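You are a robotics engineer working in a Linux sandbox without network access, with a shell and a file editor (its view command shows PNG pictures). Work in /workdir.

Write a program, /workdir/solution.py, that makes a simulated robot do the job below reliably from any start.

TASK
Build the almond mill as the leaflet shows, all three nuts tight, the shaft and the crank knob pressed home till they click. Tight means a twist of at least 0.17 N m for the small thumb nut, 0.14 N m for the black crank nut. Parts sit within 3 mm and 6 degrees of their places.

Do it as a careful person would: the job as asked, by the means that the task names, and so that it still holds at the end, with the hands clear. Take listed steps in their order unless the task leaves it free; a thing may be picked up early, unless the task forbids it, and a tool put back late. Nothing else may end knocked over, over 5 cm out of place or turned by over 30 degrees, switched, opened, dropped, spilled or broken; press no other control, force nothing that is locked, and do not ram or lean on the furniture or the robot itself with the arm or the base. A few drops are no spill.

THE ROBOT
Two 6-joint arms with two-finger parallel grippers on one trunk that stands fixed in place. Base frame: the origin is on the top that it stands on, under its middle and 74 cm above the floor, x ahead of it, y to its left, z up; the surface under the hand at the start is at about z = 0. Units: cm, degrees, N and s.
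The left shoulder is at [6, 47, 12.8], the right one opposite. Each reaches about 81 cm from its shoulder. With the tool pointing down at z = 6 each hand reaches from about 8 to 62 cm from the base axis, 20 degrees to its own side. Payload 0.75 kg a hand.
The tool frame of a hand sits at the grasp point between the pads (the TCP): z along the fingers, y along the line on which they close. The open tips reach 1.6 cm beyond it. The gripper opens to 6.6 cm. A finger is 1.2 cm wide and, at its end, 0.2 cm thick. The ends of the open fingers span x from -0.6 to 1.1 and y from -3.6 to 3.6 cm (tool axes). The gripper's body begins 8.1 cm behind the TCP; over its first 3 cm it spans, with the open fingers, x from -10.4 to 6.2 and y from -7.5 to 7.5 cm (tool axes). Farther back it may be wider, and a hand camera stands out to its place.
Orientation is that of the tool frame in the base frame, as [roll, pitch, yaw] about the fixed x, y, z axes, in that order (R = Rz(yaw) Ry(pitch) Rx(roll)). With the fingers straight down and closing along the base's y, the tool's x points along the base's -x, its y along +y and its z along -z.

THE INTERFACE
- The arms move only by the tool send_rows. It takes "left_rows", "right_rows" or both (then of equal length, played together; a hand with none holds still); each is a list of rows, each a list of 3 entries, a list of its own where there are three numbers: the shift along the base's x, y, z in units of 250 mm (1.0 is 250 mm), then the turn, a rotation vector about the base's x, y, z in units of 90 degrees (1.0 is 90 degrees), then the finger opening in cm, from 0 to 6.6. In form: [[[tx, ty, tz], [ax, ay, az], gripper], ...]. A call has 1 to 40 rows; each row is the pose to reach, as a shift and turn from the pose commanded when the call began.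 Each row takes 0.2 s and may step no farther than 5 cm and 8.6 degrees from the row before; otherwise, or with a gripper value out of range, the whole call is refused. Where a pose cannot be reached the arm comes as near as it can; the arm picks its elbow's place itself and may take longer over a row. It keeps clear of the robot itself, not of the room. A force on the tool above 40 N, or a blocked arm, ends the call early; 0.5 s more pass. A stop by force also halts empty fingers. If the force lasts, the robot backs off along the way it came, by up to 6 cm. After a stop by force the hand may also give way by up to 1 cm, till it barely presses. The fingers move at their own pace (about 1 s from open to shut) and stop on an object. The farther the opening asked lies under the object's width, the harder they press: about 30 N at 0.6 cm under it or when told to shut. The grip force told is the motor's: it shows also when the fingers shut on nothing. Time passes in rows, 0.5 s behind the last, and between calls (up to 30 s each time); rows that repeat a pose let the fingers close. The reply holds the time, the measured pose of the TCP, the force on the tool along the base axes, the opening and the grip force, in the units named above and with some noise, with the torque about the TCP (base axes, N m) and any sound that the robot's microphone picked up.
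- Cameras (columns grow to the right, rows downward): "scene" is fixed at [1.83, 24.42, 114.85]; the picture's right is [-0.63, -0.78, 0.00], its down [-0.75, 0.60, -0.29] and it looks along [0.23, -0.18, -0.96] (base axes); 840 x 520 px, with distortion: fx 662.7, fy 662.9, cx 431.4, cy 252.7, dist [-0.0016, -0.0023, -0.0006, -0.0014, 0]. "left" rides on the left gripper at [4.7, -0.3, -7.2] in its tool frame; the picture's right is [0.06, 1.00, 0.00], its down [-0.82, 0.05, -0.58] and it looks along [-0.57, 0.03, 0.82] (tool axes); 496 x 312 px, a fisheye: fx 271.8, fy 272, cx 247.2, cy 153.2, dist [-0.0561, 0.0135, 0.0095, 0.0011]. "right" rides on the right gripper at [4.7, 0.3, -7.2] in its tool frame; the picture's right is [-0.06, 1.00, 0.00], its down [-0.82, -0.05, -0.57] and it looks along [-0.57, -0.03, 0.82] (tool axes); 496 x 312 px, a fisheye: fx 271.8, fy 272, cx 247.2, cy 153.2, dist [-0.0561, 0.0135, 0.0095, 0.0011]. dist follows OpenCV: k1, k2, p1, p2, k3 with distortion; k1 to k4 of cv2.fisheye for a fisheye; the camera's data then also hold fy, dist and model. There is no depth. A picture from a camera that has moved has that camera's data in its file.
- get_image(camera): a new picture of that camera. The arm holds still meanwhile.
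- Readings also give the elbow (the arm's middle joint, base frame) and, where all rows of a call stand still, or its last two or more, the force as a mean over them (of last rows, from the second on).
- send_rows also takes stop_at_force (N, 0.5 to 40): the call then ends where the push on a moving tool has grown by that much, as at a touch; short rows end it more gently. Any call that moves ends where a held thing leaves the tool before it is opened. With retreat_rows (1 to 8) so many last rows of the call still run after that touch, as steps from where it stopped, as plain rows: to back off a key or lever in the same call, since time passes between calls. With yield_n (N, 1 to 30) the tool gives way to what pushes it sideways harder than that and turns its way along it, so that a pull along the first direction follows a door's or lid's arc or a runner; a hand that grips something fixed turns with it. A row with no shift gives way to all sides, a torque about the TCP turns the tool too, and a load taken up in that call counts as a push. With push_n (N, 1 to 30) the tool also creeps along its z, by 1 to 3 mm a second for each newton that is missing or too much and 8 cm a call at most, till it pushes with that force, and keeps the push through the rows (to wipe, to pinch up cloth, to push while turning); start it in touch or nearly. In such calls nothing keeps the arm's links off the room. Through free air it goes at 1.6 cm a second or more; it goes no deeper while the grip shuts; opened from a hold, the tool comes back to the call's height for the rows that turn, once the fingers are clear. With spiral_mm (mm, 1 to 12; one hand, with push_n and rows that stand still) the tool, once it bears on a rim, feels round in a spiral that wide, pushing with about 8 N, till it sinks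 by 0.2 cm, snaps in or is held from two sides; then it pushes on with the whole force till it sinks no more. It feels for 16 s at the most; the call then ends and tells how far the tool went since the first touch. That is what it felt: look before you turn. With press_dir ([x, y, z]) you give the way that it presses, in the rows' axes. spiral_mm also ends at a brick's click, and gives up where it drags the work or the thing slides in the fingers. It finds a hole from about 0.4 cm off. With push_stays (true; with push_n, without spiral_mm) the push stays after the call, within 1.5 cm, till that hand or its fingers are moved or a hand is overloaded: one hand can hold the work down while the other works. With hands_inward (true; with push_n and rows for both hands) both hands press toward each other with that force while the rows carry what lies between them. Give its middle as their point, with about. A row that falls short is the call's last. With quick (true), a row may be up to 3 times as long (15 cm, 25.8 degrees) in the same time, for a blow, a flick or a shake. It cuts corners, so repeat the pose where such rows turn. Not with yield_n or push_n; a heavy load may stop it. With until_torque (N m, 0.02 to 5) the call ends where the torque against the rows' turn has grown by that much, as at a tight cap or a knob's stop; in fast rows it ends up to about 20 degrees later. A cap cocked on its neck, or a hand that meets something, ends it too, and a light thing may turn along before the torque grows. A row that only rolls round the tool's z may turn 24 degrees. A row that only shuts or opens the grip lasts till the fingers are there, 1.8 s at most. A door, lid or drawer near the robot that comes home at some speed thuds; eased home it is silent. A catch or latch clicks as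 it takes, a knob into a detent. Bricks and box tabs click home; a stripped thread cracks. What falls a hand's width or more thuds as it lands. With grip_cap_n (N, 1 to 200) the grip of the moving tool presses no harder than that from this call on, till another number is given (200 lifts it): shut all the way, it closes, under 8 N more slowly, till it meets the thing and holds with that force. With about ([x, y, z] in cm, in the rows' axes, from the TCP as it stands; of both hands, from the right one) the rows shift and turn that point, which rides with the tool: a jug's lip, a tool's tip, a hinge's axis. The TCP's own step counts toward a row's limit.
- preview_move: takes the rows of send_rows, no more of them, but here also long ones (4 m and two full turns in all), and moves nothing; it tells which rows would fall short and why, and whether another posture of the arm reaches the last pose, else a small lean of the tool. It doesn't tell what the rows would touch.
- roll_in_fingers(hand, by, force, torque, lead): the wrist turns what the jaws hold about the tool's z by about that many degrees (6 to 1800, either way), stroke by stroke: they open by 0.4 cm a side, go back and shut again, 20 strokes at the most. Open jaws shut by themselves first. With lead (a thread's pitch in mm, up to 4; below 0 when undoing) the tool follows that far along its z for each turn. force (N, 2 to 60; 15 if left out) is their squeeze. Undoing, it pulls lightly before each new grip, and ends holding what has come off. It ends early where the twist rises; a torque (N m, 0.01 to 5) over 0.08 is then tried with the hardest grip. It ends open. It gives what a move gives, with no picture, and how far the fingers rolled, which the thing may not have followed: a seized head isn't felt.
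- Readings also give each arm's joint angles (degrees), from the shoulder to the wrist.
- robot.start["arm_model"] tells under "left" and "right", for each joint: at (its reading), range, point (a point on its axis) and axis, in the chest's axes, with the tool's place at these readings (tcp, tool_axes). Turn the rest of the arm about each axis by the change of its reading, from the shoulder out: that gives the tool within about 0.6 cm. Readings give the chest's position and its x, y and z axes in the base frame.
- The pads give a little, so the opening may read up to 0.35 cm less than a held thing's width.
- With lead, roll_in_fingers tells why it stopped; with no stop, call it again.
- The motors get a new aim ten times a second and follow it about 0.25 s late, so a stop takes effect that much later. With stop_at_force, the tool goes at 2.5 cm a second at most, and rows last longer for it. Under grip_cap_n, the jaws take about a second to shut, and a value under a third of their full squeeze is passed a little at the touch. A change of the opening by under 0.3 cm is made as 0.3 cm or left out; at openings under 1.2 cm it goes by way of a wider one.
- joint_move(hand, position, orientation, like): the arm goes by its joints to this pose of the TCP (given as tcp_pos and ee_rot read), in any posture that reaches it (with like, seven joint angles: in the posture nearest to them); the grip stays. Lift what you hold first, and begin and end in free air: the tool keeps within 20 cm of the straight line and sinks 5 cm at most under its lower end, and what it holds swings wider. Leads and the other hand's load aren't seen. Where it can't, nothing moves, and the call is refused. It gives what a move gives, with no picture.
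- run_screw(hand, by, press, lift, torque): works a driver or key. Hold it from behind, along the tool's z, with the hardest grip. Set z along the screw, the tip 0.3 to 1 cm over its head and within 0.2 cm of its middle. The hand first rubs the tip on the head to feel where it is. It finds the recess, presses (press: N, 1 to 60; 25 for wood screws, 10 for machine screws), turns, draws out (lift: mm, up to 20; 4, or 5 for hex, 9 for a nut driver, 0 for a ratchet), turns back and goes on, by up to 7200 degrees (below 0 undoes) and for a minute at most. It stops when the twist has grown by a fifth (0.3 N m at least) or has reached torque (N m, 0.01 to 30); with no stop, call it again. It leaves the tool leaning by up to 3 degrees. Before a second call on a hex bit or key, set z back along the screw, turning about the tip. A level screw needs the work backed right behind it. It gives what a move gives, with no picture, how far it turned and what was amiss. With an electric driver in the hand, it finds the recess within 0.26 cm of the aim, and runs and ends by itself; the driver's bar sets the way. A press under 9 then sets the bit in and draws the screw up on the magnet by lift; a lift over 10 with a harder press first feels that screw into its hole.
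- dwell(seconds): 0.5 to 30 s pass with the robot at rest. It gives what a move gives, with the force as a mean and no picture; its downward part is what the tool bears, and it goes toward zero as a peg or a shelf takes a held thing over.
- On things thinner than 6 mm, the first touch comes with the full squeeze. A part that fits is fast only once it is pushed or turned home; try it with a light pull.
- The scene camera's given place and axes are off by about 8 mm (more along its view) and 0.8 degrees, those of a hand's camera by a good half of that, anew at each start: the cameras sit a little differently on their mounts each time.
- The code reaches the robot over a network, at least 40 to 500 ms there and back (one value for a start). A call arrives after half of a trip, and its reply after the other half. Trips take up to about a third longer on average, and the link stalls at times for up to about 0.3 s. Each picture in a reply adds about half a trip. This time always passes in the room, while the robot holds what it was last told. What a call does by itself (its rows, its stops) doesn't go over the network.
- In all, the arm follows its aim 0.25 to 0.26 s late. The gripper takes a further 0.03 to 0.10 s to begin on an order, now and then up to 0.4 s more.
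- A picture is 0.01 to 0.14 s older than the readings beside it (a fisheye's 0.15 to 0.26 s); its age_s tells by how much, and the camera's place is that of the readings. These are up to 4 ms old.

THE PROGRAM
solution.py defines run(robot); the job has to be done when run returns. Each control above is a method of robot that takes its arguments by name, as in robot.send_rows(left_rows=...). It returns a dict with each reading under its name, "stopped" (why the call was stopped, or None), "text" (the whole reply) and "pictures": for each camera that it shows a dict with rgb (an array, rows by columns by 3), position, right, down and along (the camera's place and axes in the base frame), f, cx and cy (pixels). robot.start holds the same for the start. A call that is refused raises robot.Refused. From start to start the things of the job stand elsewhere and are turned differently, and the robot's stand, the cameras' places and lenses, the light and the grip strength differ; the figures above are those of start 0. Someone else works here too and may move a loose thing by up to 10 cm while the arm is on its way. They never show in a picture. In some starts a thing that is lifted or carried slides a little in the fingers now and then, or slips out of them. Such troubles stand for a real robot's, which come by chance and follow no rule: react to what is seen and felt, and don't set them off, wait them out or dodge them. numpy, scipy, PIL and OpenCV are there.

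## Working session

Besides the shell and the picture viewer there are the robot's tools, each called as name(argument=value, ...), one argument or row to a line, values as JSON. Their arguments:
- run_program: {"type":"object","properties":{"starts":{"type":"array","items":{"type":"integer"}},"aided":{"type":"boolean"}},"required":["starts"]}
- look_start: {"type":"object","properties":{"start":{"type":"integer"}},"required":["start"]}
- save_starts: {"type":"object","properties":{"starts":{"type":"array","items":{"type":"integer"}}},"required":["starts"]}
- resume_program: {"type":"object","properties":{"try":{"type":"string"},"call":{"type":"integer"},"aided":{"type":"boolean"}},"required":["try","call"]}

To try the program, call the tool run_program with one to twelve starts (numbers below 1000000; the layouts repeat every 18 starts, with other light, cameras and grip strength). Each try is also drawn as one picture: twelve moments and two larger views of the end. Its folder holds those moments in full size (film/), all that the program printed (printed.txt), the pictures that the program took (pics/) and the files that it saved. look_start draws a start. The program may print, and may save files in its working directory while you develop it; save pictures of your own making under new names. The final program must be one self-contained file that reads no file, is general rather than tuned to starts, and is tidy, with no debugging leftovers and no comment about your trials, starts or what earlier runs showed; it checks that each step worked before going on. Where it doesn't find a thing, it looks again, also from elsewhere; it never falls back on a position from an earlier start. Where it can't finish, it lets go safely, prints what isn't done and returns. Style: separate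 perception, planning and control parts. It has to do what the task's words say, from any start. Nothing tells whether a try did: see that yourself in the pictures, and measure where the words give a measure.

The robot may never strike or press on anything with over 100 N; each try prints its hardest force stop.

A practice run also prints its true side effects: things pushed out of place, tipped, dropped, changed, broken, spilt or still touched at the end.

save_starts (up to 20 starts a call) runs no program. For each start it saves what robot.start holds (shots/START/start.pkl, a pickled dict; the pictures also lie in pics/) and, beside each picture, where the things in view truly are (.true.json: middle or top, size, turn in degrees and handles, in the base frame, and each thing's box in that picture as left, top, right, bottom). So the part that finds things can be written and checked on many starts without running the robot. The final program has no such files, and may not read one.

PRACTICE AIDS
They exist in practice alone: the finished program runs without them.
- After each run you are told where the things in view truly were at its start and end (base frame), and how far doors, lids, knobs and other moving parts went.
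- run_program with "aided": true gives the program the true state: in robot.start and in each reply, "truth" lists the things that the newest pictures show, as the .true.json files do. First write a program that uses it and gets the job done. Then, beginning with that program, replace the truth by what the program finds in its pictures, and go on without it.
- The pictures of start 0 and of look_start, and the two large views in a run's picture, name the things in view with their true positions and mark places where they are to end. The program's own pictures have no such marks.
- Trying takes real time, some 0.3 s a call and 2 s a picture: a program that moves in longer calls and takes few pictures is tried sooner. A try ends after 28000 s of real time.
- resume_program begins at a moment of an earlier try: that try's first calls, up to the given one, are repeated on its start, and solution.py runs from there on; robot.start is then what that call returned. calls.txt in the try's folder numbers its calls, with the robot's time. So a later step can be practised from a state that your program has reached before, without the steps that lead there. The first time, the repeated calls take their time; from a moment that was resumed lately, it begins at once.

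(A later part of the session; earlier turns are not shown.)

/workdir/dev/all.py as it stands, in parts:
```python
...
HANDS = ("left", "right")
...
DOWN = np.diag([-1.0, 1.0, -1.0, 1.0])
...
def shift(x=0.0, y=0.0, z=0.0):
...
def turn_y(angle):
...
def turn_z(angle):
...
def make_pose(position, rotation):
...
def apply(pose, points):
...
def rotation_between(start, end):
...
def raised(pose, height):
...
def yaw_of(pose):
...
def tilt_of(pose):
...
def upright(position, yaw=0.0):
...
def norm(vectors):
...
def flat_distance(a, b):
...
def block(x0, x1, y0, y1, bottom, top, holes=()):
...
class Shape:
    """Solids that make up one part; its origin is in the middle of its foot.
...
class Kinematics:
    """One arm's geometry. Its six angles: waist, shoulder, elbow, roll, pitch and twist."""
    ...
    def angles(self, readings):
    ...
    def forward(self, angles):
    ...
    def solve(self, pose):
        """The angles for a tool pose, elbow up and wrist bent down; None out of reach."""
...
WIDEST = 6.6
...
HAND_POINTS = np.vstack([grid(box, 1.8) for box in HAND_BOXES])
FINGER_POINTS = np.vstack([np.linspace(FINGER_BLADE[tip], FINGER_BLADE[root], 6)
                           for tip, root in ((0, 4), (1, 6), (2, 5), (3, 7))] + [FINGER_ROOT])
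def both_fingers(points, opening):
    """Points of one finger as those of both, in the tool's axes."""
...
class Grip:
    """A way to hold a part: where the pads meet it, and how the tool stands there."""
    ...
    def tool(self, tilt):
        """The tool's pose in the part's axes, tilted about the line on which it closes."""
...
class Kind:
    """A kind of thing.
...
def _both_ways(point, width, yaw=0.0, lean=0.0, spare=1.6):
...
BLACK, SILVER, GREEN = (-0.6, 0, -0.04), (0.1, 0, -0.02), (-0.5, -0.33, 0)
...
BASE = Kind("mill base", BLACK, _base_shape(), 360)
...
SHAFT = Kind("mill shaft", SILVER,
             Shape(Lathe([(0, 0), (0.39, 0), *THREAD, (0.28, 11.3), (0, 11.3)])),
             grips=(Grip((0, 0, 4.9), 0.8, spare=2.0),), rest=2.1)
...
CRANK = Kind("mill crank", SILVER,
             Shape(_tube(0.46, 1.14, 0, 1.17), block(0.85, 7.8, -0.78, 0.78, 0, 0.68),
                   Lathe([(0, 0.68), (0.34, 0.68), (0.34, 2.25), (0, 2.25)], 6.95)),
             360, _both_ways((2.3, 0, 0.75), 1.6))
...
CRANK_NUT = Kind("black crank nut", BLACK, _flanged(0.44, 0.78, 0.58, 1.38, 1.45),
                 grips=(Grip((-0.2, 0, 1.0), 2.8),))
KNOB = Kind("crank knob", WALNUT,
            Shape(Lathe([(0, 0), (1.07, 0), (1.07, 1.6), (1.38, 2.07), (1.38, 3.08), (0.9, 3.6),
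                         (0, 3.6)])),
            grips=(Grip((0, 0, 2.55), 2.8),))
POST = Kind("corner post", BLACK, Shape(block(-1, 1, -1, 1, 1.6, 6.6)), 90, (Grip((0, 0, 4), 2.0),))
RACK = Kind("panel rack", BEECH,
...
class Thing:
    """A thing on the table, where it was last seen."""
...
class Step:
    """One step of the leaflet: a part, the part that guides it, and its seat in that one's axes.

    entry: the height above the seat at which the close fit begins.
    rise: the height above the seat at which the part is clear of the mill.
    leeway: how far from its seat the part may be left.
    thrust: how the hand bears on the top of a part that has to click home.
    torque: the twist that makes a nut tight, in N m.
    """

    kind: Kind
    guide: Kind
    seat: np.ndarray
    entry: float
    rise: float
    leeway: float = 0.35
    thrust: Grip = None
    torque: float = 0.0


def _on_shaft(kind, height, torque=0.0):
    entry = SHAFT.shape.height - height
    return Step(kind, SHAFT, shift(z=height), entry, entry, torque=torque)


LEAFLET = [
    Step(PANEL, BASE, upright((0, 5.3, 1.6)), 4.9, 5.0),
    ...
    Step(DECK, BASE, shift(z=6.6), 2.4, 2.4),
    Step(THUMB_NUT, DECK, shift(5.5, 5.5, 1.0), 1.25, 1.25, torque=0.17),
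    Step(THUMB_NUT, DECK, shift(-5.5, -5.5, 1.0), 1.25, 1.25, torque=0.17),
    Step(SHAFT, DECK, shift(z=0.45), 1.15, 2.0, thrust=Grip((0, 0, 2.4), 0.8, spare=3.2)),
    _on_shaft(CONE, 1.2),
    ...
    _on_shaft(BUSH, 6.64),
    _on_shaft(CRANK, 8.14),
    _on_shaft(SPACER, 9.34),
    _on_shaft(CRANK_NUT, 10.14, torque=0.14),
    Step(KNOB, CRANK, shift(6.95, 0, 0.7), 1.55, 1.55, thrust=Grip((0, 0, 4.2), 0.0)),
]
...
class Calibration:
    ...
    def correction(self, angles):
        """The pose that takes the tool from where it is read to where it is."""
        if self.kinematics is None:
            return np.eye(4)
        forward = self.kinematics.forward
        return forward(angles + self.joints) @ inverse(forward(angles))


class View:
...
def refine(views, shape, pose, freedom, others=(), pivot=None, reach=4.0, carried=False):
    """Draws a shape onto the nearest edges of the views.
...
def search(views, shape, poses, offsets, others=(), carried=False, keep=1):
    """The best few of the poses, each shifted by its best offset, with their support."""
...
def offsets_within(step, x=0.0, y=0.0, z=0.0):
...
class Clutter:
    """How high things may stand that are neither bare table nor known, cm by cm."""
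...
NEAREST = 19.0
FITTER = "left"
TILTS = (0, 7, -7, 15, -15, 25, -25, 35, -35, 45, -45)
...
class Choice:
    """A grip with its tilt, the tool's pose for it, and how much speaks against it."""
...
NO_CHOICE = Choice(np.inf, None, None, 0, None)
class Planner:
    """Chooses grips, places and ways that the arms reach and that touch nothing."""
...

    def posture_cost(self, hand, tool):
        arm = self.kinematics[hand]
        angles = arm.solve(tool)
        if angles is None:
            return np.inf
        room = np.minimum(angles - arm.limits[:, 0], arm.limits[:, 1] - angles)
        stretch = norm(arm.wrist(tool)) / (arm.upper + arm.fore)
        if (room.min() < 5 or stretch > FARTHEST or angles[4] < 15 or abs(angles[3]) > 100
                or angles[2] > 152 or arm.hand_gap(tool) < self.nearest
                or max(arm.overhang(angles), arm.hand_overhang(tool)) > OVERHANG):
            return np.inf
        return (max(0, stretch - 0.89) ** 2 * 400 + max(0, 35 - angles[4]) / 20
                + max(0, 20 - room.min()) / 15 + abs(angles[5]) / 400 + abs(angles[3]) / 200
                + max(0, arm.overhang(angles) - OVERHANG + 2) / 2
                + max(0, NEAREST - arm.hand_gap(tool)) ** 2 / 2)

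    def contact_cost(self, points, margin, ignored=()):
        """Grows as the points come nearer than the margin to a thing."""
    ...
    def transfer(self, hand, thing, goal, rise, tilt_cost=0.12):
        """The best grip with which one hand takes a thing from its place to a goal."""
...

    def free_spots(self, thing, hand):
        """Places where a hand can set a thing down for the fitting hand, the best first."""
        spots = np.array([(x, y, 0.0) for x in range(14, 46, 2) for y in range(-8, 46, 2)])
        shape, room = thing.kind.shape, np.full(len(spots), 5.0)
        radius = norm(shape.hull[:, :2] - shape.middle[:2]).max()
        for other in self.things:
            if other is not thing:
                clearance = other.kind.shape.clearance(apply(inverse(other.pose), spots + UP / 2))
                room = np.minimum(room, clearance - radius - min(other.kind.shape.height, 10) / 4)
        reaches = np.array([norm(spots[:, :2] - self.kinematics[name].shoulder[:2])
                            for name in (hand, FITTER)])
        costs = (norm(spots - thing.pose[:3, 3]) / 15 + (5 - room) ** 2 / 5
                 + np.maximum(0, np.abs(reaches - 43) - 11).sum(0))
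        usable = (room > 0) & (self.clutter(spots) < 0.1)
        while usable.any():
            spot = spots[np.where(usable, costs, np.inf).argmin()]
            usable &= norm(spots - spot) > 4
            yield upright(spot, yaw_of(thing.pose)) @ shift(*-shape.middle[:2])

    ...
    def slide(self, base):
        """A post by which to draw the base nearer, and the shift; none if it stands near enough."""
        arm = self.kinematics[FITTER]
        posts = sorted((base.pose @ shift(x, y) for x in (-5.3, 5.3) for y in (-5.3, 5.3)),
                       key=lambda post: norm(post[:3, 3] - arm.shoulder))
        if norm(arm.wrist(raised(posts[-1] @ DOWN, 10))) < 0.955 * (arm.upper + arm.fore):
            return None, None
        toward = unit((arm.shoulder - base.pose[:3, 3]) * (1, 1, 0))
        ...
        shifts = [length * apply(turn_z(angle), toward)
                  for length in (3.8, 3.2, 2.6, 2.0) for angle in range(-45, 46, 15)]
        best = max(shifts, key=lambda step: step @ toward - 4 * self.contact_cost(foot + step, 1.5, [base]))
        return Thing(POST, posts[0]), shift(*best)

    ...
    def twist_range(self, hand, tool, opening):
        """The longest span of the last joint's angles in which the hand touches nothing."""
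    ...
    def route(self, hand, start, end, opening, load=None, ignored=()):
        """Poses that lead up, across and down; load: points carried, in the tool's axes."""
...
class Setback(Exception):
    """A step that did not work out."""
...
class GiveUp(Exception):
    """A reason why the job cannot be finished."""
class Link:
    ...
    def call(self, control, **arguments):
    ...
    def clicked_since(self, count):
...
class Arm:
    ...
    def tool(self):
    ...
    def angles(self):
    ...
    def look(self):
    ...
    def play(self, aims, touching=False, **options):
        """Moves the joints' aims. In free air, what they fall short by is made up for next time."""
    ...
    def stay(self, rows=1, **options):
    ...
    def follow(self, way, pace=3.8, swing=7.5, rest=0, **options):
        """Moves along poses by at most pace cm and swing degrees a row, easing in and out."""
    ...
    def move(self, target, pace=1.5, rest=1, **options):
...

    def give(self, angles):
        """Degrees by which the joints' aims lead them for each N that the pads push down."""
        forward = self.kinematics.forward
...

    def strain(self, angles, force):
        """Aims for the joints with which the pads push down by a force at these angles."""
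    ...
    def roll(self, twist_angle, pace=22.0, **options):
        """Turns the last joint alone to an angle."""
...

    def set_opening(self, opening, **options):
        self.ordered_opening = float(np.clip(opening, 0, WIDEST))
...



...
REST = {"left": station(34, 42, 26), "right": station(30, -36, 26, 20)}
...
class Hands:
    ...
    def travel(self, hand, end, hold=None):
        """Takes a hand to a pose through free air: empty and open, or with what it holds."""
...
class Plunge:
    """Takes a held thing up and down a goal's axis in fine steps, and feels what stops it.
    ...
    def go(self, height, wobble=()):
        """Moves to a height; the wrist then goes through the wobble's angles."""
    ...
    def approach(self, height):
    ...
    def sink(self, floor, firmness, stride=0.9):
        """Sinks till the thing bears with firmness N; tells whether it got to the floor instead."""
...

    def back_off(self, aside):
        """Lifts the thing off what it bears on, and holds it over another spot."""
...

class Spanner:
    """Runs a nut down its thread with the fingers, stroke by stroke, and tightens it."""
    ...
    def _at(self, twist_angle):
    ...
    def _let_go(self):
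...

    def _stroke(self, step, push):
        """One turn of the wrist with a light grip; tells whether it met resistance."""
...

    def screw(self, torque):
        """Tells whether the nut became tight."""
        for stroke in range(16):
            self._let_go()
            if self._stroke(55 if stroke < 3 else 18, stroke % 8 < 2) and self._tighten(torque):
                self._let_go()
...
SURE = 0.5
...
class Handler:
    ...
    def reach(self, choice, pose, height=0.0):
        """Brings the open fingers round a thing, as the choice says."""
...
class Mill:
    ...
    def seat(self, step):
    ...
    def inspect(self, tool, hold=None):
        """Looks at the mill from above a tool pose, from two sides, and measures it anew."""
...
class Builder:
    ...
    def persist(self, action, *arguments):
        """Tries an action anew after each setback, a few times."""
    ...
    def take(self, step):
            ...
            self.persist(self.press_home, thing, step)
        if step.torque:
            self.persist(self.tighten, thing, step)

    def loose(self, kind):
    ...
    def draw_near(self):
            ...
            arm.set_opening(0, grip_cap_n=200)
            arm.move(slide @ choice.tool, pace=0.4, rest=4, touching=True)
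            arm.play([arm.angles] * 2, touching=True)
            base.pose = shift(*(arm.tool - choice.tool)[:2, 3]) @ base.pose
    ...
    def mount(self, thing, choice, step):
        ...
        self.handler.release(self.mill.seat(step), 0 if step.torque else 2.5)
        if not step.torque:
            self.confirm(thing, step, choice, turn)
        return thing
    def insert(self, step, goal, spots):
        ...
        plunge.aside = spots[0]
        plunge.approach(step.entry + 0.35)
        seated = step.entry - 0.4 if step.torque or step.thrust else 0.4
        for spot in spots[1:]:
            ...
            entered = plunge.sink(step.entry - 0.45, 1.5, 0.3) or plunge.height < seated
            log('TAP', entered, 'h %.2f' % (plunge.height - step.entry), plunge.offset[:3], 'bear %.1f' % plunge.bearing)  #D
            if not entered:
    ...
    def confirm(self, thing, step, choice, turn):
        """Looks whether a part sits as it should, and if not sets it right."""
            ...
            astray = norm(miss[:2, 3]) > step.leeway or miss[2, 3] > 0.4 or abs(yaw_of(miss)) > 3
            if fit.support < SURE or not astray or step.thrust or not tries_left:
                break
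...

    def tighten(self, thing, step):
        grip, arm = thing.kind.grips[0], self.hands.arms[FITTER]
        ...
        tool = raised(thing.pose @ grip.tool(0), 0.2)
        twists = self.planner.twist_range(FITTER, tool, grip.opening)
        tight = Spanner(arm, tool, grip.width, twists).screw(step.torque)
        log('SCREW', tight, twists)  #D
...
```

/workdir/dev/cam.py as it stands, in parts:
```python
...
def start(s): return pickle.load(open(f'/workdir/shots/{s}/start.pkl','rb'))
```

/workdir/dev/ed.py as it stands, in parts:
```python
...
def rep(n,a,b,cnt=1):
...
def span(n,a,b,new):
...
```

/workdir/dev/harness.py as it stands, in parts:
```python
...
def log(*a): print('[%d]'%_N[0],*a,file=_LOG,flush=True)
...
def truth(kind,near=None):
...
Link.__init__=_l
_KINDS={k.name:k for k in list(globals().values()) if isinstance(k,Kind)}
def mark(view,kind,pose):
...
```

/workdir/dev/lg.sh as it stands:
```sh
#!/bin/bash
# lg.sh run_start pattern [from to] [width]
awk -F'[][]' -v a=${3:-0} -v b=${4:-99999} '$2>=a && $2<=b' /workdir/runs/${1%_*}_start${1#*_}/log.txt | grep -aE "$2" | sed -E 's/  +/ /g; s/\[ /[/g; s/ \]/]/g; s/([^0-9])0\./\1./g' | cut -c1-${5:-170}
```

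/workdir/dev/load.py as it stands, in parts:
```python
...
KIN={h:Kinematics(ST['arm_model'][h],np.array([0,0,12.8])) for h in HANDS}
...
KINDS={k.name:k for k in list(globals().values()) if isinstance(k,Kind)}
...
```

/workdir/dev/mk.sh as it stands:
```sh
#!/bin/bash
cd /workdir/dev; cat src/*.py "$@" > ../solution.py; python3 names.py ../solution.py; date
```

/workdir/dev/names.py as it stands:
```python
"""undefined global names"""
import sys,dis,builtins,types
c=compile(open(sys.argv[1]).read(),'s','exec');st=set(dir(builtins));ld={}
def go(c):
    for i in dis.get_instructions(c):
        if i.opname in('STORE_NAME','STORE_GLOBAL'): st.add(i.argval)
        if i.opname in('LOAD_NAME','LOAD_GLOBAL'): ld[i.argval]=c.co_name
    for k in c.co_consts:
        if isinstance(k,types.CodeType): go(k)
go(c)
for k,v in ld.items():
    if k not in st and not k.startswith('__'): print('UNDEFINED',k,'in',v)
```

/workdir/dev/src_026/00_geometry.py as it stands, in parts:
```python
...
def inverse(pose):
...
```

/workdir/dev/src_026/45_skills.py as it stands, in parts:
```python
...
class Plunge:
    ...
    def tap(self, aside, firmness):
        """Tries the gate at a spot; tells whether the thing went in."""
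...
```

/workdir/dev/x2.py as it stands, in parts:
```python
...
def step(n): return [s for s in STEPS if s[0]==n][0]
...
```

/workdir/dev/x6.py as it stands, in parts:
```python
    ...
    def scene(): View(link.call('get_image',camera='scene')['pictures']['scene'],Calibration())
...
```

```bash
cd /workdir/dev; n=$(ls /workdir/runs/030_start32/state_05_* | sed 's/.*_//; s/.pkl//'); ./lg.sh 030_32 '^\[[0-9]+\] [A-Z=]' $n 99999 150| head -16; python3 -c "
from load import *
d=pickle.load(open(glob.glob('/workdir/runs/030_start32/state_05_*')[0],'rb'));k=Kinematics(d['model']['left'],np.array([0,0,12.8]));print(k.shoulder,k.upper,k.fore)
for s in range(18):
    T=json.load(open(glob.glob('/workdir/shots/%d/pics/*scene.true.json'%s)[0]));T=T if isinstance(T,list) else T.get('things',T)
    st=pickle.load(open('/workdir/shots/%d/start.pkl'%s,'rb'));k=Kinematics(st['arm_model']['left'],np.array(st['chest position']))
    b=[t for t in T if t['name']=='mill base'][0];P=upright(b['centre'],b['yaw'])
    print(s,b['centre'],b['yaw'],'r %.1f'%norm((P[:3,3]-k.shoulder)[:2]),'stud %.1f'%max(norm((apply(P,(a,a,0))-k.shoulder)[:2]) for a in(5.5,-5.5)),'knob %.1f'%norm((apply(P,(6.95,0,0))-k.shoulder)[:2]))
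"
```

```text
[273] TRACK mill base sup .61 76 [-.03 .03 -.03] [-.01 -.01 -.03] [40.32 11.57 4.54] yaw -95.0 tilt .3 ([40.9, 11.3, 4.5], -95.0, 0)
[273] PLACED green deck plate sup .68 1530 [-.12 -.09 .02] [.13 -.18 .02] [40.34 11.58 7.64] yaw 85.0 tilt .3 ([40.9, 11.2, 7.7], -95.0, 0)
[273] CHECKPOINT 5 cpu 50 07:52:44
[273] ===== small thumb nut left cost 2.4 tilt 15 spot False
[277] TRACK green deck plate sup .70 744 [.07 -.09 .02] [-.11 -.15 -.02] [40.4 11.5 7.65] yaw -95.1 tilt .3 ([40.9, 11.2, 7.7], -95.0, 0)
[279] SEEN small thumb nut 1 sup .66 103 [-.09 .06 -.] [16.81 26.3 .73] yaw 15.0 tilt .0 ([17.5, 26.1, .8], 11.0, 0)
[285] SEEN small thumb nut 2 sup .73 223 [.05 -.01 -.09] [16.86 26.29 .65] yaw 15.0 tilt .0 ([17.5, 26.1, .8], 11.0, 0)
[285] RIVAL brass bush .53
[289] GRIPPED small thumb nut w 2.38 sup .69 97 moved [-. .05 .] d [.02 . .01]
[292] HELD small thumb nut w 2.38 sup [.66 .68 .68] took 0 same [-. .01 -.] slid -.01 swung 1.8 [45.37 5.79 12.03] yaw -49.9 tilt .3 ([45.9, 5.5, 12.2
[297] TAP True h -.60 [.02 -.03 -.03] bear 1.8
[298] BOTTOM [. -.01 -.02 .51]
[300] SETBACK the robot refused send_rows: row 1 steps farther than a row can; nothing moved
[307] TRACK green deck plate sup .72 792 [.09 -.08 .04] [-.01 -.03 -.14] [40.49 11.42 7.69] yaw -95.2 tilt .3 ([40.9, 11.2, 7.7], -95.0, 0)
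[454] SETBACK the left arm was stopped: stopped in row 1 (left hand): the held thing left the tool; the commanded pose is now the measured one
[461] TRACK green deck plate sup .74 673 [-.4 .1 .01] [-.1 -.07 -1.17] [40.09 11.52 7.7] yaw -96.4 tilt .4 ([40.6, 11.3, 7.7], -96.0, 0)
[ 6.  47.  12.8] 30.586835403486905 30.00334814649858
0 [35.1, 9.7, 4.5] -81.0 r 47.3 stud 54.8 knob 53.5
1 [27.8, 12.8, 4.5] -75.0 r 40.6 stud 47.6 knob 47.2
2 [34.6, 10.0, 4.5] -90.0 r 46.8 stud 54.5 knob 52.4
3 [30.9, 4.2, 4.5] -162.0 r 49.5 stud 54.1 knob 48.5
4 [27.8, 5.7, 4.5] -88.0 r 46.7 stud 54.1 knob 53.0
5 [33.3, 9.8, 4.5] -95.0 r 46.2 stud 53.9 knob 51.6
6 [34.4, 7.6, 4.5] -90.0 r 48.6 stud 56.3 knob 54.4
7 [39.1, 8.2, 4.5] -102.0 r 51.0 stud 58.7 knob 55.5
8 [32.0, 3.1, 4.5] -92.0 r 51.0 stud 58.6 knob 57.0
9 [31.4, 6.5, 4.5] -87.0 r 47.8 stud 55.3 knob 54.0
10 [32.9, 10.9, 4.5] -83.0 r 45.0 stud 52.6 knob 51.2
11 [34.6, 10.0, 4.5] -90.0 r 46.8 stud 54.5 knob 52.5
12 [41.5, 10.9, 4.5] 178.0 r 50.6 stud 51.4 knob 45.8
13 [37.8, 9.0, 4.5] -3.0 r 49.6 stud 50.4 knob 54.5
14 [42.4, 10.4, 4.5] -98.0 r 51.6 stud 59.3 knob 56.1
15 [34.6, 10.0, 4.5] -90.0 r 46.8 stud 54.5 knob 52.4
16 [34.6, 10.0, 4.5] -90.0 r 46.8 stud 54.5 knob 52.4
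17 [35.5, 19.3, 4.5] -2.0 r 40.5 stud 41.7 knob 45.9
```

```bash
cd /workdir/dev; cp -r src src_030; cat ed.py; cat > e5.py <<'E'
from ed import *
# leaflet
rep(18,'''    thrust: how the hand bears on the top of a part that has to click home.
''','''    bite: how far past its entry a part has to get before it is pressed or turned home.
    thrust: how the hand bears on the top of a part that has to click home.
    pinch: how the fingers squeeze a part and its guide till it clicks home.
''')
rep(18,'''    thrust: Grip = None
    torque: float = 0.0

''','''    bite: float = 0.0
    thrust: Grip = None
    pinch: Grip = None
    torque: float = 0.0

''')
rep(18,'''def _on_shaft(kind, height, torque=0.0):''','''def _on_shaft(kind, height, **finish):''')
rep(18,'''entry, entry, torque=torque)''','''entry, entry, **finish)''')
rep(18,'1.25, 1.25, torque','1.25, 1.25, bite=0.4, torque',2)
rep(18,'1.15, 2.0, thrust','1.15, 2.0, bite=0.4, thrust')
rep(18,'10.14, torque','10.14, bite=0.18, torque')
rep(18,'thrust=Grip((0, 0, 4.2), 0.0)','bite=0.9, pinch=Grip((0, 0, 1.6), 4.4)')
rep(18,'''LEAFLET = [''','''CRANK_STEP = _on_shaft(CRANK, 8.14)
LEAFLET = [''')
rep(18,'''    _on_shaft(CRANK, 8.14),
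    _on''','''    CRANK_STEP,
    _on''')
rep(17,'''POST = Kind(''','''FITTED_CRANK = replace(CRANK, grips=_both_ways((3.6, 0, 0.75), 1.6, spare=1.8))
POST = Kind(''')
# planner
rep(30,'def posture_cost(self, hand, tool):','def posture_cost(self, hand, tool, roll=100):')
rep(30,'abs(angles[3]) > 100','abs(angles[3]) > roll')
rep(30,'''    def free_spots(self''','''    def pinch(self, thing, grip, guide):
        """The best way for a level hand to take a thing and its guide between its fingers."""
        best = NO_CHOICE
        points = np.vstack([HAND_POINTS, both_fingers(FINGER_POINTS, WIDEST)])
        for hand, lean, yaw in itertools.product(HANDS, (90, -90), range(0, 360, 10)):
            grip = replace(grip, lean=lean, yaw=yaw)
            way = [thing.pose @ grip.tool(0) @ shift(z=-back) for back in (0, STANDOFF / 2, STANDOFF)]
            cost = max(self.posture_cost(hand, tool, roll=150) for tool in (*way, raised(way[-1], 8)))
            if cost < best.cost:
                swept = np.vstack([apply(tool, points) for tool in way])
                cost += 8 * (self.contact_cost(swept, 1.5, [thing, guide]) + self.clutter(swept).max())
            if cost < best.cost:
                best = Choice(cost, hand, grip, 0, way[0])
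        return best

    def free_spots(self''')
rep(30,'''FITTER = "left"''','''# How far before a thing a level hand stops to look at it.
STANDOFF = 6.0
FITTER = "left"''')
rep(30,'for length in (3.8, 3.2, 2.6, 2.0) for angle in range(-45, 46, 15)]','for length in (4.2, 3.6, 3.0, 2.4) for angle in range(-50, 51, 10)]')
rep(30,'foot + step, 1.5, [base]','foot + step, 1.0, [base]')
# control
rep(40,'''        forward = self.kinematics.forward
        for start in range(0, len(orders), 40):''','''        forward = self.kinematics.forward
        leap = np.abs((orders[0] - self.order) / (3.5, 3.5, 4, 7, 7, 23)).max()
        orders = [*np.linspace(self.order, orders[0], int(leap) + 2)[1:], *orders[1:]]
        for start in range(0, len(orders), 40):''')
rep(40,'''    def give(self, angles):''','''    def home_in(self, target, within=0.15, pace=1.0):
        """Moves to a pose, and aims beyond it for as long as the soft joints fall short of it."""
        aim = target
        for _ in range(4):
            self.move(aim, pace, rest=2, touching=True)
            short = (target - self.tool)[:3, 3]
            log('  home', short)  #D
            if norm(short) < within:
                break
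            aim = shift(*0.8 * short) @ aim

    def give(self, angles):''')
rep(40,'''    def set_opening(self''','''    def wind(self, turns, torque):
        """Turns the last joint on by these angles till it meets a torque; tells whether it did."""
        try:
            self.play(self.aim + np.outer(turns, np.eye(6)[5]), touching=True, until_torque=torque)
        except Setback as stop:
            if "torque" not in str(stop):
                raise
            return True
        return False

    def set_opening(self''')
# skills
rep(45,'''    def back_off(self, aside):''','''    def tap(self, entry, depth):
        """Tries a part on its guide; tells whether it went in well beyond the entry."""
        self.go(entry - depth)
        return self.sink(entry - 0.45, 1.5, 0.3)

    def feel_rim(self):
        """Touches the guide well off its middle, and tells at what height that was."""
        aside, self.aside = self.aside, np.array([0, 0.25, 0])
        self.approach(self.gate + 0.35)
        self.tap(self.gate, 0.3)
        rim = np.clip(self.height, self.gate - 0.2, self.gate + 0.2)
        log('RIM %.2f' % (self.height - self.gate), self.offset, self.bearing)  #D
        self.back_off(aside)
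        return rim

    def back_off(self, aside):''')
span(45,'    def _stroke(self','    def screw(self','''    def _take_hold(self, grip):
        arm, start = self.arm, self.arm.kinematics.forward(self._at(self.low))
        self._let_go()
        arm.roll(self.low)
        if flat_distance(arm.tool, start) > 0.2:
            arm.move(start, touching=True)
        arm.set_opening(0, grip_cap_n=grip)

    def _resisted(self, since):
        """Tells by the twist, or by the fingers' rolling off to a side, that the nut has stopped."""
        arm = self.arm
        if arm.torque > self.FRICTION + 0.12 or flat_distance(arm.tool, since) > 0.25:
            return True
        if arm.torque < self.FRICTION + 0.065:
            return False
        arm.stay(4, touching=True)
        return arm.torque > self.FRICTION + 0.05

    def _stroke(self, step, push):
        """One turn of the wrist with a light grip; tells whether it met resistance."""
        arm = self.arm
        self._take_hold(self.LIGHT_GRIP)
        if push:
            arm.play([arm.strain(self._at(self.low), 3)], touching=True)
        while arm.aim[5] < self.high - 25:
            before = arm.tool
            arm.roll(min(arm.aim[5] + step, self.high - 20))
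            log('  screw aim %.0f Tz %.2f' % (arm.aim[5], arm.torque), (arm.tool - arm.kinematics.forward(self.posture))[:3, 3], arm.opening)  #D
            if self._resisted(before):
                return True
        return False

    def _tighten(self, torque):
        """Twists with a full grip, ever faster, as the mill's shaft creeps along if it is slow."""
        self._take_hold(200)
        tight = self.arm.wind(np.cumsum(np.linspace(0.5, 4, 20)), torque + 0.08)
        log('  tighten', tight, self.arm.angles[5] - self.low, (self.arm.tool - self.arm.kinematics.forward(self.posture))[:3, 3])  #D
        return tight

''')
rep(45,'''        for stroke in range(16):
            self._let_go()
''','''        for stroke in range(16):
''')
# job
rep(50,'''            arm.move(slide @ choice.tool, pace=0.4, rest=4, touching=True)
''','''            arm.home_in(slide @ choice.tool, within=0.6, pace=0.4)
''')
rep(50,'''        if step.torque:
            self.persist(self.tighten, thing, step)
''','''        if step.pinch and not self.link.clicked_since(heard):
            self.persist(self.pinch_home, thing, step)
        if step.torque:
            self.persist(self.tighten, thing, step)
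        if CRANK_NUT in self.mill.parts:
            self.persist(self.turn_crank_back)
''')
rep(50,'''        if not step.torque:
            self.confirm(''','''        if not step.bite:
            self.confirm(''')
rep(50,''' or not astray or step.thrust or not tries_left''',''' or not astray or not tries_left''')
span(50,'''        plunge.approach(step.entry + 0.35)
        seated''','''            log('TAP',''','''        entry = step.entry
        if 0 < step.bite < 0.3:
            entry = plunge.feel_rim()
        else:
            plunge.approach(entry + 0.35)
        seated = entry - step.bite if step.bite else 0.4
        for spot in spots[1:]:
            entered = plunge.tap(entry, 0.3 if large else 0.45) or plunge.height < seated
''')
rep(50,'''    def tighten(self, thing, step):''','''    def pinch_home(self, thing, step):
        """Squeezes a part onto its guide from above and below, so that the mill takes no load."""
        choice = self.planner.pinch(thing, step.pinch, self.mill.parts[step.guide])
        if not np.isfinite(choice.cost):
            raise GiveUp(f"no hand gets round the {thing.kind.name}")
        log('===== PINCH', choice.hand, choice.cost, choice.grip, self.planner.kinematics[choice.hand].solve(choice.tool))  #D
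        arm = self.hands.travel(choice.hand, choice.tool @ shift(z=-STANDOFF))
        views, pose, others = [], thing.pose, self.handler.others(thing)
        for back, within in ((STANDOFF / 2, 1.2), (0, 0.3)):
            views.append(arm.look())
            _, pose = search(views, thing.kind.shape, [pose], offsets_within(0.08, *[within] * 3), others)[0]
            fit = refine(views, thing.kind.shape, pose, (0.3, 0.3, 0.3, 1, 1, 0), others)
            log('SIDE', 'sup %.2f' % fit.support, fit.count, (fit.pose - thing.pose)[:3, 3], rotation_between(thing.pose, fit.pose)); mark(views[-1], thing.kind, fit.pose)  #D
            if fit.support < SURE - 0.1:
                raise Setback(f"the {thing.kind.name} is not seen on the {step.guide.name}")
            pose = make_pose(fit.pose[:3, 3], pose[:3, :3])
            arm.home_in(pose @ choice.stance @ shift(z=-back), within=0.25)
        clicked = squeeze(arm)
        arm.move(arm.tool @ shift(z=-STANDOFF), pace=0.8, touching=True)
        if not clicked:
            raise Setback(f"the {thing.kind.name} does not click home")

    def turn_crank_back(self):
        """Turns the crank to where the leaflet shows it, as its nut drags it round."""
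        crank = self.mill.parts[CRANK]
        for _ in range(3):
            goal = self.mill.seat(CRANK_STEP)
            choice = self.planner.transfer(FITTER, Thing(FITTED_CRANK, goal), goal, 5)
            views = self.mill.inspect(choice.tool)
            goal = self.mill.seat(CRANK_STEP)
            turns = [goal @ turn_z(yaw) @ turn_y(2) for yaw in np.arange(-100, 40, 1.5)]
            others = [thing.body for thing in self.things if thing.fitted and thing.kind not in (CRANK, KNOB)]
            _, pose = search(views, CRANK.shape, turns, offsets_within(0.06, 0.06, 0.06), others)[0]
            fit = refine(views, CRANK.shape, pose, (0.01, 0.01, 0.05, 1, 1, 3), others)
            astray = yaw_of(inverse(goal) @ fit.pose)
            log('CRANK', 'sup %.2f' % fit.support, fit.count, 'astray %.1f' % astray, 'goal %.1f' % yaw_of(goal), choice.tilt, truth(CRANK), truth(BASE)); [mark(view, CRANK, fit.pose) for view in views]  #D
            if fit.support < SURE - 0.1:
                raise Setback("the crank is not seen on the shaft")
            if abs(astray) < 1.2:
                return
            crank.pose = goal @ turn_z(astray)
            arm = self.handler.reach(choice, crank.pose).arm
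            arm.set_opening(0, grip_cap_n=20)
            arm.follow([goal @ turn_z(yaw) @ choice.stance for yaw in np.linspace(astray, 0, 12)],
                       pace=0.3, swing=3, rest=4, touching=True)
            arm.set_opening(choice.grip.opening)
            crank.pose = goal
            Plunge(arm, inverse(arm.tool) @ goal, goal).go(5)

    def tighten(self, thing, step):''')
rep(50,'''        twists = self.planner.twist_range(FITTER, tool, grip.opening)
''','''        if tilt_of(arm.tool @ DOWN) > 3:
            arm.move(thing.pose @ turn_z(yaw_of(inverse(thing.pose) @ arm.tool @ DOWN)) @ raised(grip.tool(0), 0.4))
        twists = self.planner.twist_range(FITTER, tool, grip.opening)
''')
rep(45,'''class Spanner:''','''def squeeze(arm):
    """Shuts the fingers ever harder and opens them; tells whether something was heard to click."""
    heard = len(arm.link.replies)
    for force in (14, 24, 200):
        arm.set_opening(0, grip_cap_n=force)
        arm.stay(3, touching=True)
        if arm.link.clicked_since(heard):
            break
    arm.set_opening(WIDEST)
    return arm.link.clicked_since(heard)


class Spanner:''')
E
python3 e5.py; cat > t.py <<'E'
from load import *
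for s in (18,23,26,27,28,29,30,31,33,34,35):
    d=pickle.load(open(glob.glob('/workdir/runs/030_start%d/state_16_*'%s)[0],'rb'))
    things=[Thing(KINDS.get(n) or Kind(n,SILVER,Shape(block(lo[0],hi[0],lo[1],hi[1],lo[2],hi[2]))),p,f) for n,p,f,m,lo,hi in d['things']]
    crank=[t for t in things if t.kind.name==CRANK.name][0]
    pl=Planner(KIN,things); c=pl.clutter=Clutter.__new__(Clutter);c.heights=d['clutter']
    knob=[t for t in things if t.kind is KNOB][0];knob.pose=crank.pose@LEAFLET[-1].seat;knob.fitted=True
    t=time.time();ch=pl.pinch(knob,LEAFLET[-1].pinch,crank)
    c2=pl.transfer('left',Thing(FITTED_CRANK,crank.pose),crank.pose,5)
    way=pl.route(ch.hand,REST[ch.hand],ch.tool@shift(z=-6),6.6);A=np.array([KIN[ch.hand].solve(p) for p in way])
    print(s,round(yaw_of(crank.pose)),ch.hand,'%.2f'%ch.cost,ch.grip.lean,ch.grip.yaw,KIN[ch.hand].solve(ch.tool).round(),'minq5 %.0f'%A[:,4].min(),'crank',c2.tilt,'%.1f'%c2.cost)
E
python3 t.py
```

```text
import glob
def f(n): return glob.glob(f'/workdir/dev/src/{n}_*.py')[0]
def rep(n,a,b,cnt=1):
    p=f(n) if isinstance(n,int) else n;s=open(p).read();assert s.count(a)>=1,('missing',a[:60]);assert cnt!=1 or s.count(a)==1,('many',a[:60]);open(p,'w').write(s.replace(a,b))
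def span(n,a,b,new):
    p=f(n) if isinstance(n,int) else n;s=open(p).read();assert s.count(a)==1,(s.count(a),a);i=s.index(a);j=s.index(b,i+1) if b else len(s);open(p,'w').write(s[:i]+new+s[j:])
18 -80 right 1.28 90 90 [ 41.  31.  95. 110.  65. -41.] minq5 72 crank 15 2.0
23 -95 right 1.44 90 90 [ 49.  22. 112. 134.  55. -59.] minq5 61 crank 7 1.5
26 -93 right 1.44 90 90 [ 46.  16. 123. 131.  61. -61.] minq5 67 crank 15 2.3
27 -87 right 1.37 90 90 [ 44.  20. 115. 122.  63. -53.] minq5 69 crank 15 2.0
28 -83 right 1.32 90 90 [ 45.  28. 101. 116.  62. -46.] minq5 68 crank 7 1.0
29 -90 right 1.38 90 90 [ 45.  26. 106. 124.  59. -52.] minq5 65 crank 7 2.0
30 178 left 1.24 90 90 [-82.  17. 121.  98.  83. -48.] minq5 89 crank 0 0.2
31 -4 right 1.91 90 10 [ 42.  48.  64. 105.  56. -26.] minq5 63 crank 15 2.2
33 -90 right 1.37 90 90 [ 45.  25. 107. 124.  58. -51.] minq5 64 crank 7 2.0
34 -90 right 1.37 90 90 [ 45.  26. 105. 123.  59. -51.] minq5 65 crank 15 2.1
35 -2 left 1.78 90 160 [ -11.   32.   94.  -83.   99. -143.] minq5 95 crank 0 0.2
```

```bash
cd /workdir/dev; ./mk.sh harness.py
```

```text
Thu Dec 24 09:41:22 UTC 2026
```

resume_program(
  try="030_start27",
  call=1186,
  aided=true,
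)

```text
start 27: the program crashed; ended at 1971 s after 178 calls; force stops 0; side effects: none; picture: runs/032_start27/film.png
truly, at the start (base frame, cm): mill base middle [31.4, 6.5, 4.5], turned -87.0 degrees; side panel middle [35.6, 21.5, 2.9], turned -90.0 degrees; side panel middle [39.6, 21.5, 2.9], turned -90.0 degrees; side panel middle [43.6, 21.5, 2.9], turned -90.0 degrees; meal drawer middle [21.7, 24.2, 2.4], turned -79.0 degrees; green deck plate middle [36.7, 39.3, 1.1], turned -103.0 degrees; cone burr middle [53.9, -20.9, 1.1], turned -39.0 degrees; ring burr middle [18.2, -4.4, 1.1], turned 26.0 degrees; feed worm middle [2.0, -18.1, 1.1], turned -125.0 degrees; copper hopper middle [38.4, -22.1, 2.4], turned -77.0 degrees; black bridge middle [27.7, -21.4, 0.7], turned -99.0 degrees; brass bush middle [19.2, -31.5, 0.8], turned -67.0 degrees; mill crank middle [11.4, -13.4, 1.1], turned -30.0 degrees; copper spacer middle [24.9, -9.4, 0.4], turned -72.0 degrees; small thumb nut middle [1.0, 30.9, 0.8], turned -101.0 degrees; small thumb nut middle [24.2, 38.7, 0.8], turned 69.0 degrees
truly, at the end (base frame, cm): mill base middle [31.4, 6.5, 4.5], turned -87.0 degrees; side panel middle [31.7, 1.2, 4.1], turned 3.0 degrees; meal drawer middle [29.9, 6.4, 4.0], turned -87.0 degrees; green deck plate middle [31.4, 6.4, 7.7], turned 93.0 degrees; cone burr middle [31.5, 6.5, 9.3], turned 39.0 degrees; ring burr middle [31.4, 6.4, 8.7], turned 46.0 degrees; feed worm middle [31.5, 6.4, 11.4], turned -136.0 degrees; copper hopper middle [31.4, 6.3, 11.2], turned 14.0 degrees; black bridge middle [31.4, 6.4, 13.8], turned -87.0 degrees; brass bush middle [31.4, 6.5, 14.5], turned -18.0 degrees; mill crank middle [31.2, 3.1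, 16.2], turned -94.0 degrees; copper spacer middle [31.5, 6.4, 16.8], turned -66.0 degrees; small thumb nut middle [25.6, 11.7, 8.3], turned -70.0 degrees; small thumb nut middle [37.2, 1.3, 8.3], turned 80.0 degrees; mill shaft middle [31.4, 6.4, 12.7], turned -179.0 degrees; black crank nut middle [31.4, 6.4, 18.0], turned -39.0 degrees
Traceback (most recent call last):
  File "solution.py", line 2508, in run
    resume(builder) or builder.build()
    ~~~~~~^^^^^^^^^
  File "solution.py", line 2579, in resume
    b.go_on();return True
    ~~~~~~~^^
  File "solution.py", line 2264, in go_on
    self.take(step)
    ~~~~~~~~~^^^^^^
  File "solution.py", line 2289, in take
    self.persist(self.turn_crank_back)
    ~~~~~~~~~~~~^^^^^^^^^^^^^^^^^^^^^^
  File "solution.py", line 2271, in persist
    return action(*arguments)
  File "solution.py", line 2463, in turn_crank_back
    crank = self.mill.parts[CRANK]
            ~~~~~~~~~~~~~~~^^^^^^^
KeyError: Kind(name='mill crank', look=(0.1, 0, -0.02), shape=<<run_path>.Shape object at 0x7fd45e3b8050>, period=360, grips=(Grip(point=(2.3, 0, 0.75), width=1.6, yaw=0.0, lean=0.0, spare=1.6), Grip(point=(2.3, 0, 0.75), width=1.6, yaw=180.0, lean=-0.0, spare=1.6)), rest=0.0)
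```

```bash
cd /workdir/dev; ./lg.sh 032_27 '^\[[0-9]+\] ([A-Z=]|  (tighten|home))|heard|stopped' 0 99999 250 | head -60
```

```text
[1186] RESUME 16 1752.3 1752.4 [30.8, 5.55, 21.46] [30.81, 5.54, 21.46]
[1186] CHECKPOINT 16 cpu 0 09:41:47
[1186] ===== black crank nut left cost .4 tilt 0 spot False
[1190] TRACK green deck plate sup .68 169 [.03 -.03 .04] [. .01 -.06] [30.74 6.71 7.71] yaw -86.7 tilt .1 ([31.4, 6.4, 7.7], 93.0, 0)
[1190] MOUTH sup .55 205 [.02 .01 .] [-. . -.]
[1192] SEEN black crank nut 1 sup .58 127 [-.01 .04 -.] [16.46 2.74 .76] yaw -75.0 tilt .0 ([17.1, 2.5, .8], 71.0, 0)
[1198] SEEN black crank nut 2 sup .64 280 [-.03 -.02 -.12] [16.44 2.73 .64] yaw -75.0 tilt .0 ([17.1, 2.5, .8], 71.0, 0)
[1202] GRIPPED black crank nut w 2.7 sup .51 153 moved [-.01 .03 -.] d [. .02 -.03]
[1205] HELD black crank nut w 2.7 sup [.68 .71 .67] took 0 same [-. -. -.01] slid -.04 swung .6 [30.91 6.83 21.36] yaw -56.7 tilt .1 ([31.5, 6.5, 21.4], 89.0, 0)
[1210] RIM -.43 [.02 .04 -.18 .73] 3.4250668935479824
[1213] TAP True h -.43 [.08 .04 -.08] bear 7.5
[1213] BOTTOM [.08 .04 -.08 .73]
[1349] tighten False 44.4647072486473 [.02 .01 -.04]
[1361] . send l 20 {'until_torque': .22000000000000003} t 1967.2 [30.77, 5.7, 19.73] F [-5.7, 7.4, -.8] Tz -.13 w 2.66 33.4 stopped in row 8 (left hand): the torque grew by the amount asked; the commanded pose is now the measured one
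[1361] tighten True 6.383695334527715 [.02 -.05 -.02]
[1363] SCREW True (np.float64(-153.0), np.float64(153.0))
```

```bash
cd /workdir/dev; ./lg.sh 032_27 ' go ' 1205 1214; ./lg.sh 032_27 '.' 1338 1364 150 | grep -v "screw aim" | cut -c1-130; ./lg.sh 032_27 'screw' 1338 1364
```

```text
[1206] go 2.41 lag -.18 bear -.8 miss [.04 .04 .03] err [. . . .]
[1207] go 1.96 lag -.12 bear -3.4 miss [-.19 -.05 .02] err [.02 .02 .02 -.11]
[1208] go 1.51 lag .16 bear .5 miss [. -.06 -.08] err [-.05 . .03 -.15]
[1209] go .86 lag .08 bear -1.4 miss [.04 -.15 -.18] err [-.05 -.01 . -.11]
[1210] go .56 lag .17 bear 3.4 miss [.02 -.21 -.18] err [-.05 -.01 . -.11]
[1211] go 1.53 lag -.19 bear -5.4 miss [.05 -.14 -.17] err [-.05 -.01 . -.11]
[1212] go 1.08 lag .01 bear -.8 miss [.05 .07 -.08] err [-.05 -.01 . -.11]
[1213] go .51 lag .22 bear 7.5 miss [.08 .04 -.08] err [-.04 -. -.01 -.1]
[1338] . send l 1 t 1933.4 [30.65, 5.83, 19.64] F [-3.7, 6.7, .4] Tz .15 w 2.66 15.9
[1339] . send l 1 t 1934.2 [30.68, 5.85, 19.64] F [-.3, 1.3, -.2] Tz .11 w 2.66 15.6
[1340] . send l 1 t 1935.0 [30.74, 5.89, 19.62] F [-.6, 1.2, .3] Tz .11 w 2.66 16.0
[1341] . send l 1 t 1935.8 [30.77, 5.9, 19.62] F [-1.4, 1.3, -.1] Tz .09 w 2.66 16.3
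[1342] . send l 1 t 1936.6 [30.8, 5.9, 19.64] F [-1.7, 5.2, -.2] Tz .11 w 2.66 16.1
[1343] . send l 1 t 1937.5 [30.84, 5.9, 19.63] F [-2.6, 6.4, -2.5] Tz .08 w 2.66 16.3
[1344] . send l 1 t 1938.3 [30.89, 5.86, 19.63] F [.0, 1.6, -.4] Tz .24 w 2.66 16.2
[1345] . send l 1 t 1939.1 [30.89, 5.85, 19.63] F [4.1, -3.7, .5] Tz -.08 w 2.66 16.2
[1346] . send l 2 t 1940.3 [30.92, 5.86, 19.64] F [-.8, .7, -2.1] Tz -.03 w 3.95 .1
[1347] . send l 11 t 1943.1 [30.83, 5.73, 19.72] F [1.9, -2.3, -.8] Tz -.04 w 3.95 .1
[1348] . send l 2 {'grip_cap_n': 200} t 1944.4 [30.8, 5.72, 19.73] F [-.6, .8, .0] Tz -.02 w 2.62 33.4
[1349] . send l 20 {'until_torque': .22000000000000003} t 1951.8 [30.77, 5.76, 19.71] F [-.5, 1.8, -.3] Tz .17 w 2.62 33.6
[1349] tighten False 44.4647072486473 [.02 .01 -.04]
[1350] . send l 1 t 1952.6 [30.76, 5.75, 19.71] F [-.5, 1.2, -.2] Tz .0 w 2.62 32.7
[1351] . send l 2 t 1953.8 [30.78, 5.76, 19.72] F [-1.6, .7, -2.5] Tz .01 w 3.91 .1
[1352] . send l 3 t 1955.1 [30.75, 5.71, 19.74] F [.5, -1.9, -.9] Tz -.09 w 3.91 .0
[1353] . send l 2 {'grip_cap_n': 18} t 1956.8 [30.78, 5.76, 19.77] F [.8, -1.7, .5] Tz -.03 w 2.7 15.7
[1354] . send l 1 t 1957.6 [30.78, 5.75, 19.75] F [.4, .1, 5.7] Tz .03 w 2.7 15.9
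[1355] . send l 1 t 1958.9 [30.77, 5.77, 19.71] F [-1.9, 2.4, 3.6] Tz .12 w 2.66 15.4
[1356] . send l 1 t 1959.7 [30.69, 5.58, 19.73] F [.7, -4.5, 6.4] Tz .26 w 2.74 18.7
[1357] . send l 1 t 1960.5 [30.68, 5.58, 19.74] F [1.5, -3.5, .5] Tz -.05 w 2.7 16.6
[1358] . send l 2 t 1961.8 [30.71, 5.6, 19.74] F [2.1, -3.3, 1.1] Tz -.07 w 3.91 .0
[1359] . send l 2 t 1962.9 [30.71, 5.64, 19.74] F [2.3, -4.3, 1.4] Tz -.1 w 3.91 .0
[1360] . send l 2 {'grip_cap_n': 200} t 1964.1 [30.79, 5.7, 19.73] F [.7, -1.5, -.4] Tz -.05 w 2.66 32.9
[1361] . send l 20 {'until_torque': .22000000000000003} t 1967.2 [30.77, 5.7, 19.73] F [-5.7, 7.4, -.8] Tz -.13 w 2.66 33.4 stoppe
[1361] tighten True 6.383695334527715 [.02 -.05 -.02]
[1362] . send l 1 t 1968.0 [30.78, 5.7, 19.73] F [-1.4, 2.9, .3] Tz -.06 w 2.66 33.2
[1363] . send l 2 t 1969.2 [30.72, 5.75, 19.74] F [-1.9, 3.0, -2.5] Tz -.12 w 3.88 .1
[1363] SCREW True (np.float64(-153.0), np.float64(153.0))
[1364] . send l 5 t 1970.8 [30.73, 5.76, 21.83] F [-4.4, 6.8, -2.7] Tz -.05 w 3.88 .0
[1364] go 2.50 lag -.42 bear -3.6 miss [.03 .03 .2] err [. . . .]
[1338] screw aim -27 Tz .15 [-.1 .09 -.1] 2.66
[1339] screw aim -9 Tz .11 [-.07 .1 -.1] 2.66
[1340] screw aim 9 Tz .11 [-.01 .14 -.12] 2.66
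[1341] screw aim 27 Tz .09 [.02 .15 -.11] 2.66
[1342] screw aim 45 Tz .11 [.05 .15 -.09] 2.66
[1343] screw aim 63 Tz .08 [.09 .15 -.11] 2.66
[1344] screw aim 81 Tz .24 [.14 .11 -.11] 2.66
[1355] screw aim -135 Tz .12 [.02 .02 -.03] 2.66
[1356] screw aim -117 Tz .26 [-.06 -.17 -.03] 2.74
```

```bash
cd /workdir/dev; sed -i 's/^_KINDS={k.name:k for k in list(globals().values()) if/_KINDS={k.name:k for k in list(globals().values())[::-1] if/' harness.py; sed -i 's/^KINDS={k.name:k for k in list(globals().values()) if/KINDS={k.name:k for k in list(globals().values())[::-1] if/' load.py; python3 - <<'E'
from ed import *
rep(45,'np.array([0, 0.25, 0])','np.array([0, 0.5, 0])')
E
cat > x11.py <<'E'

def _tr(link,cam='scene'):
    link.call('get_image',camera=cam)
    s,n=truth(SHAFT),truth(CRANK_NUT)
    return 'shaft',s and s[1:], 'nut',n and n[1],'rel',s and n and (n[1]-s[1])%360
def _tight(self,torque):
    arm=self.arm
    arm.link.call('get_image',camera='right');arm.link.call('get_image',camera='left')
    for cap,step,n in ((200,.5,16),(200,1,12),(200,2,8),(200,2.5,8),(200,3,6),(200,4,5),(24,5,4),(200,5,4)):
        self._take_hold(cap); a=_tr(arm.link); p=arm.tool
        arm.roll(arm.aim[5]+step*n-1e-3,pace=step)
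        log('M',cap,step,n,'Tz %.2f lag %.2f'%(arm.torque,arm.aim[5]-arm.angles[5]),(arm.tool-p)[:2,3],*a,'->',*_tr(arm.link))
    return True
Spanner._tighten=_tight
E
./mk.sh harness.py x11.py
```

```text
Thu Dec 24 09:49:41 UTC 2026
```

resume_program(
  try="030_start27",
  call=1186,
  aided=true,
)

```text
start 27: the program ran to its end; ended at 2244 s after 327 calls; force stops 0; side effects: none; picture: runs/033_start27/film.png
truly, at the start (base frame, cm): mill base middle [31.4, 6.5, 4.5], turned -87.0 degrees; side panel middle [35.6, 21.5, 2.9], turned -90.0 degrees; side panel middle [39.6, 21.5, 2.9], turned -90.0 degrees; side panel middle [43.6, 21.5, 2.9], turned -90.0 degrees; meal drawer middle [21.7, 24.2, 2.4], turned -79.0 degrees; green deck plate middle [36.7, 39.3, 1.1], turned -103.0 degrees; cone burr middle [53.9, -20.9, 1.1], turned -39.0 degrees; ring burr middle [18.2, -4.4, 1.1], turned 26.0 degrees; feed worm middle [2.0, -18.1, 1.1], turned -125.0 degrees; copper hopper middle [38.4, -22.1, 2.4], turned -77.0 degrees; black bridge middle [27.7, -21.4, 0.7], turned -99.0 degrees; brass bush middle [19.2, -31.5, 0.8], turned -67.0 degrees; mill crank middle [11.4, -13.4, 1.1], turned -30.0 degrees; copper spacer middle [24.9, -9.4, 0.4], turned -72.0 degrees; small thumb nut middle [1.0, 30.9, 0.8], turned -101.0 degrees; small thumb nut middle [24.2, 38.7, 0.8], turned 69.0 degrees
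truly, at the end (base frame, cm): mill base middle [31.4, 6.5, 4.5], turned -87.0 degrees; side panel middle [31.7, 1.2, 4.1], turned 3.0 degrees; meal drawer middle [29.9, 6.4, 4.0], turned -87.0 degrees; green deck plate middle [31.4, 6.4, 7.7], turned 93.0 degrees; cone burr middle [31.5, 6.5, 9.3], turned 39.0 degrees; ring burr middle [31.4, 6.4, 8.7], turned 46.0 degrees; feed worm middle [31.5, 6.4, 11.4], turned -136.0 degrees; copper hopper middle [31.4, 6.3, 11.2], turned 14.0 degrees; black bridge middle [31.4, 6.4, 13.8], turned -87.0 degrees; brass bush middle [31.4, 6.5, 14.5], turned -16.0 degrees; mill crank middle [34.1, 4.3, 16.2], turned -39.0 degrees; small thumb nut middle [25.6, 11.7, 8.3], turned -70.0 degrees; small thumb nut middle [37.2, 1.3, 8.3], turned 80.0 degrees; mill shaft middle [31.4, 6.4, 12.7], turned 174.0 degrees; black crank nut middle [31.4, 6.4, 18.0], turned -30.0 degrees; crank knob middle [36.9, 2.1, 17.6], turned -8.0 degrees
```

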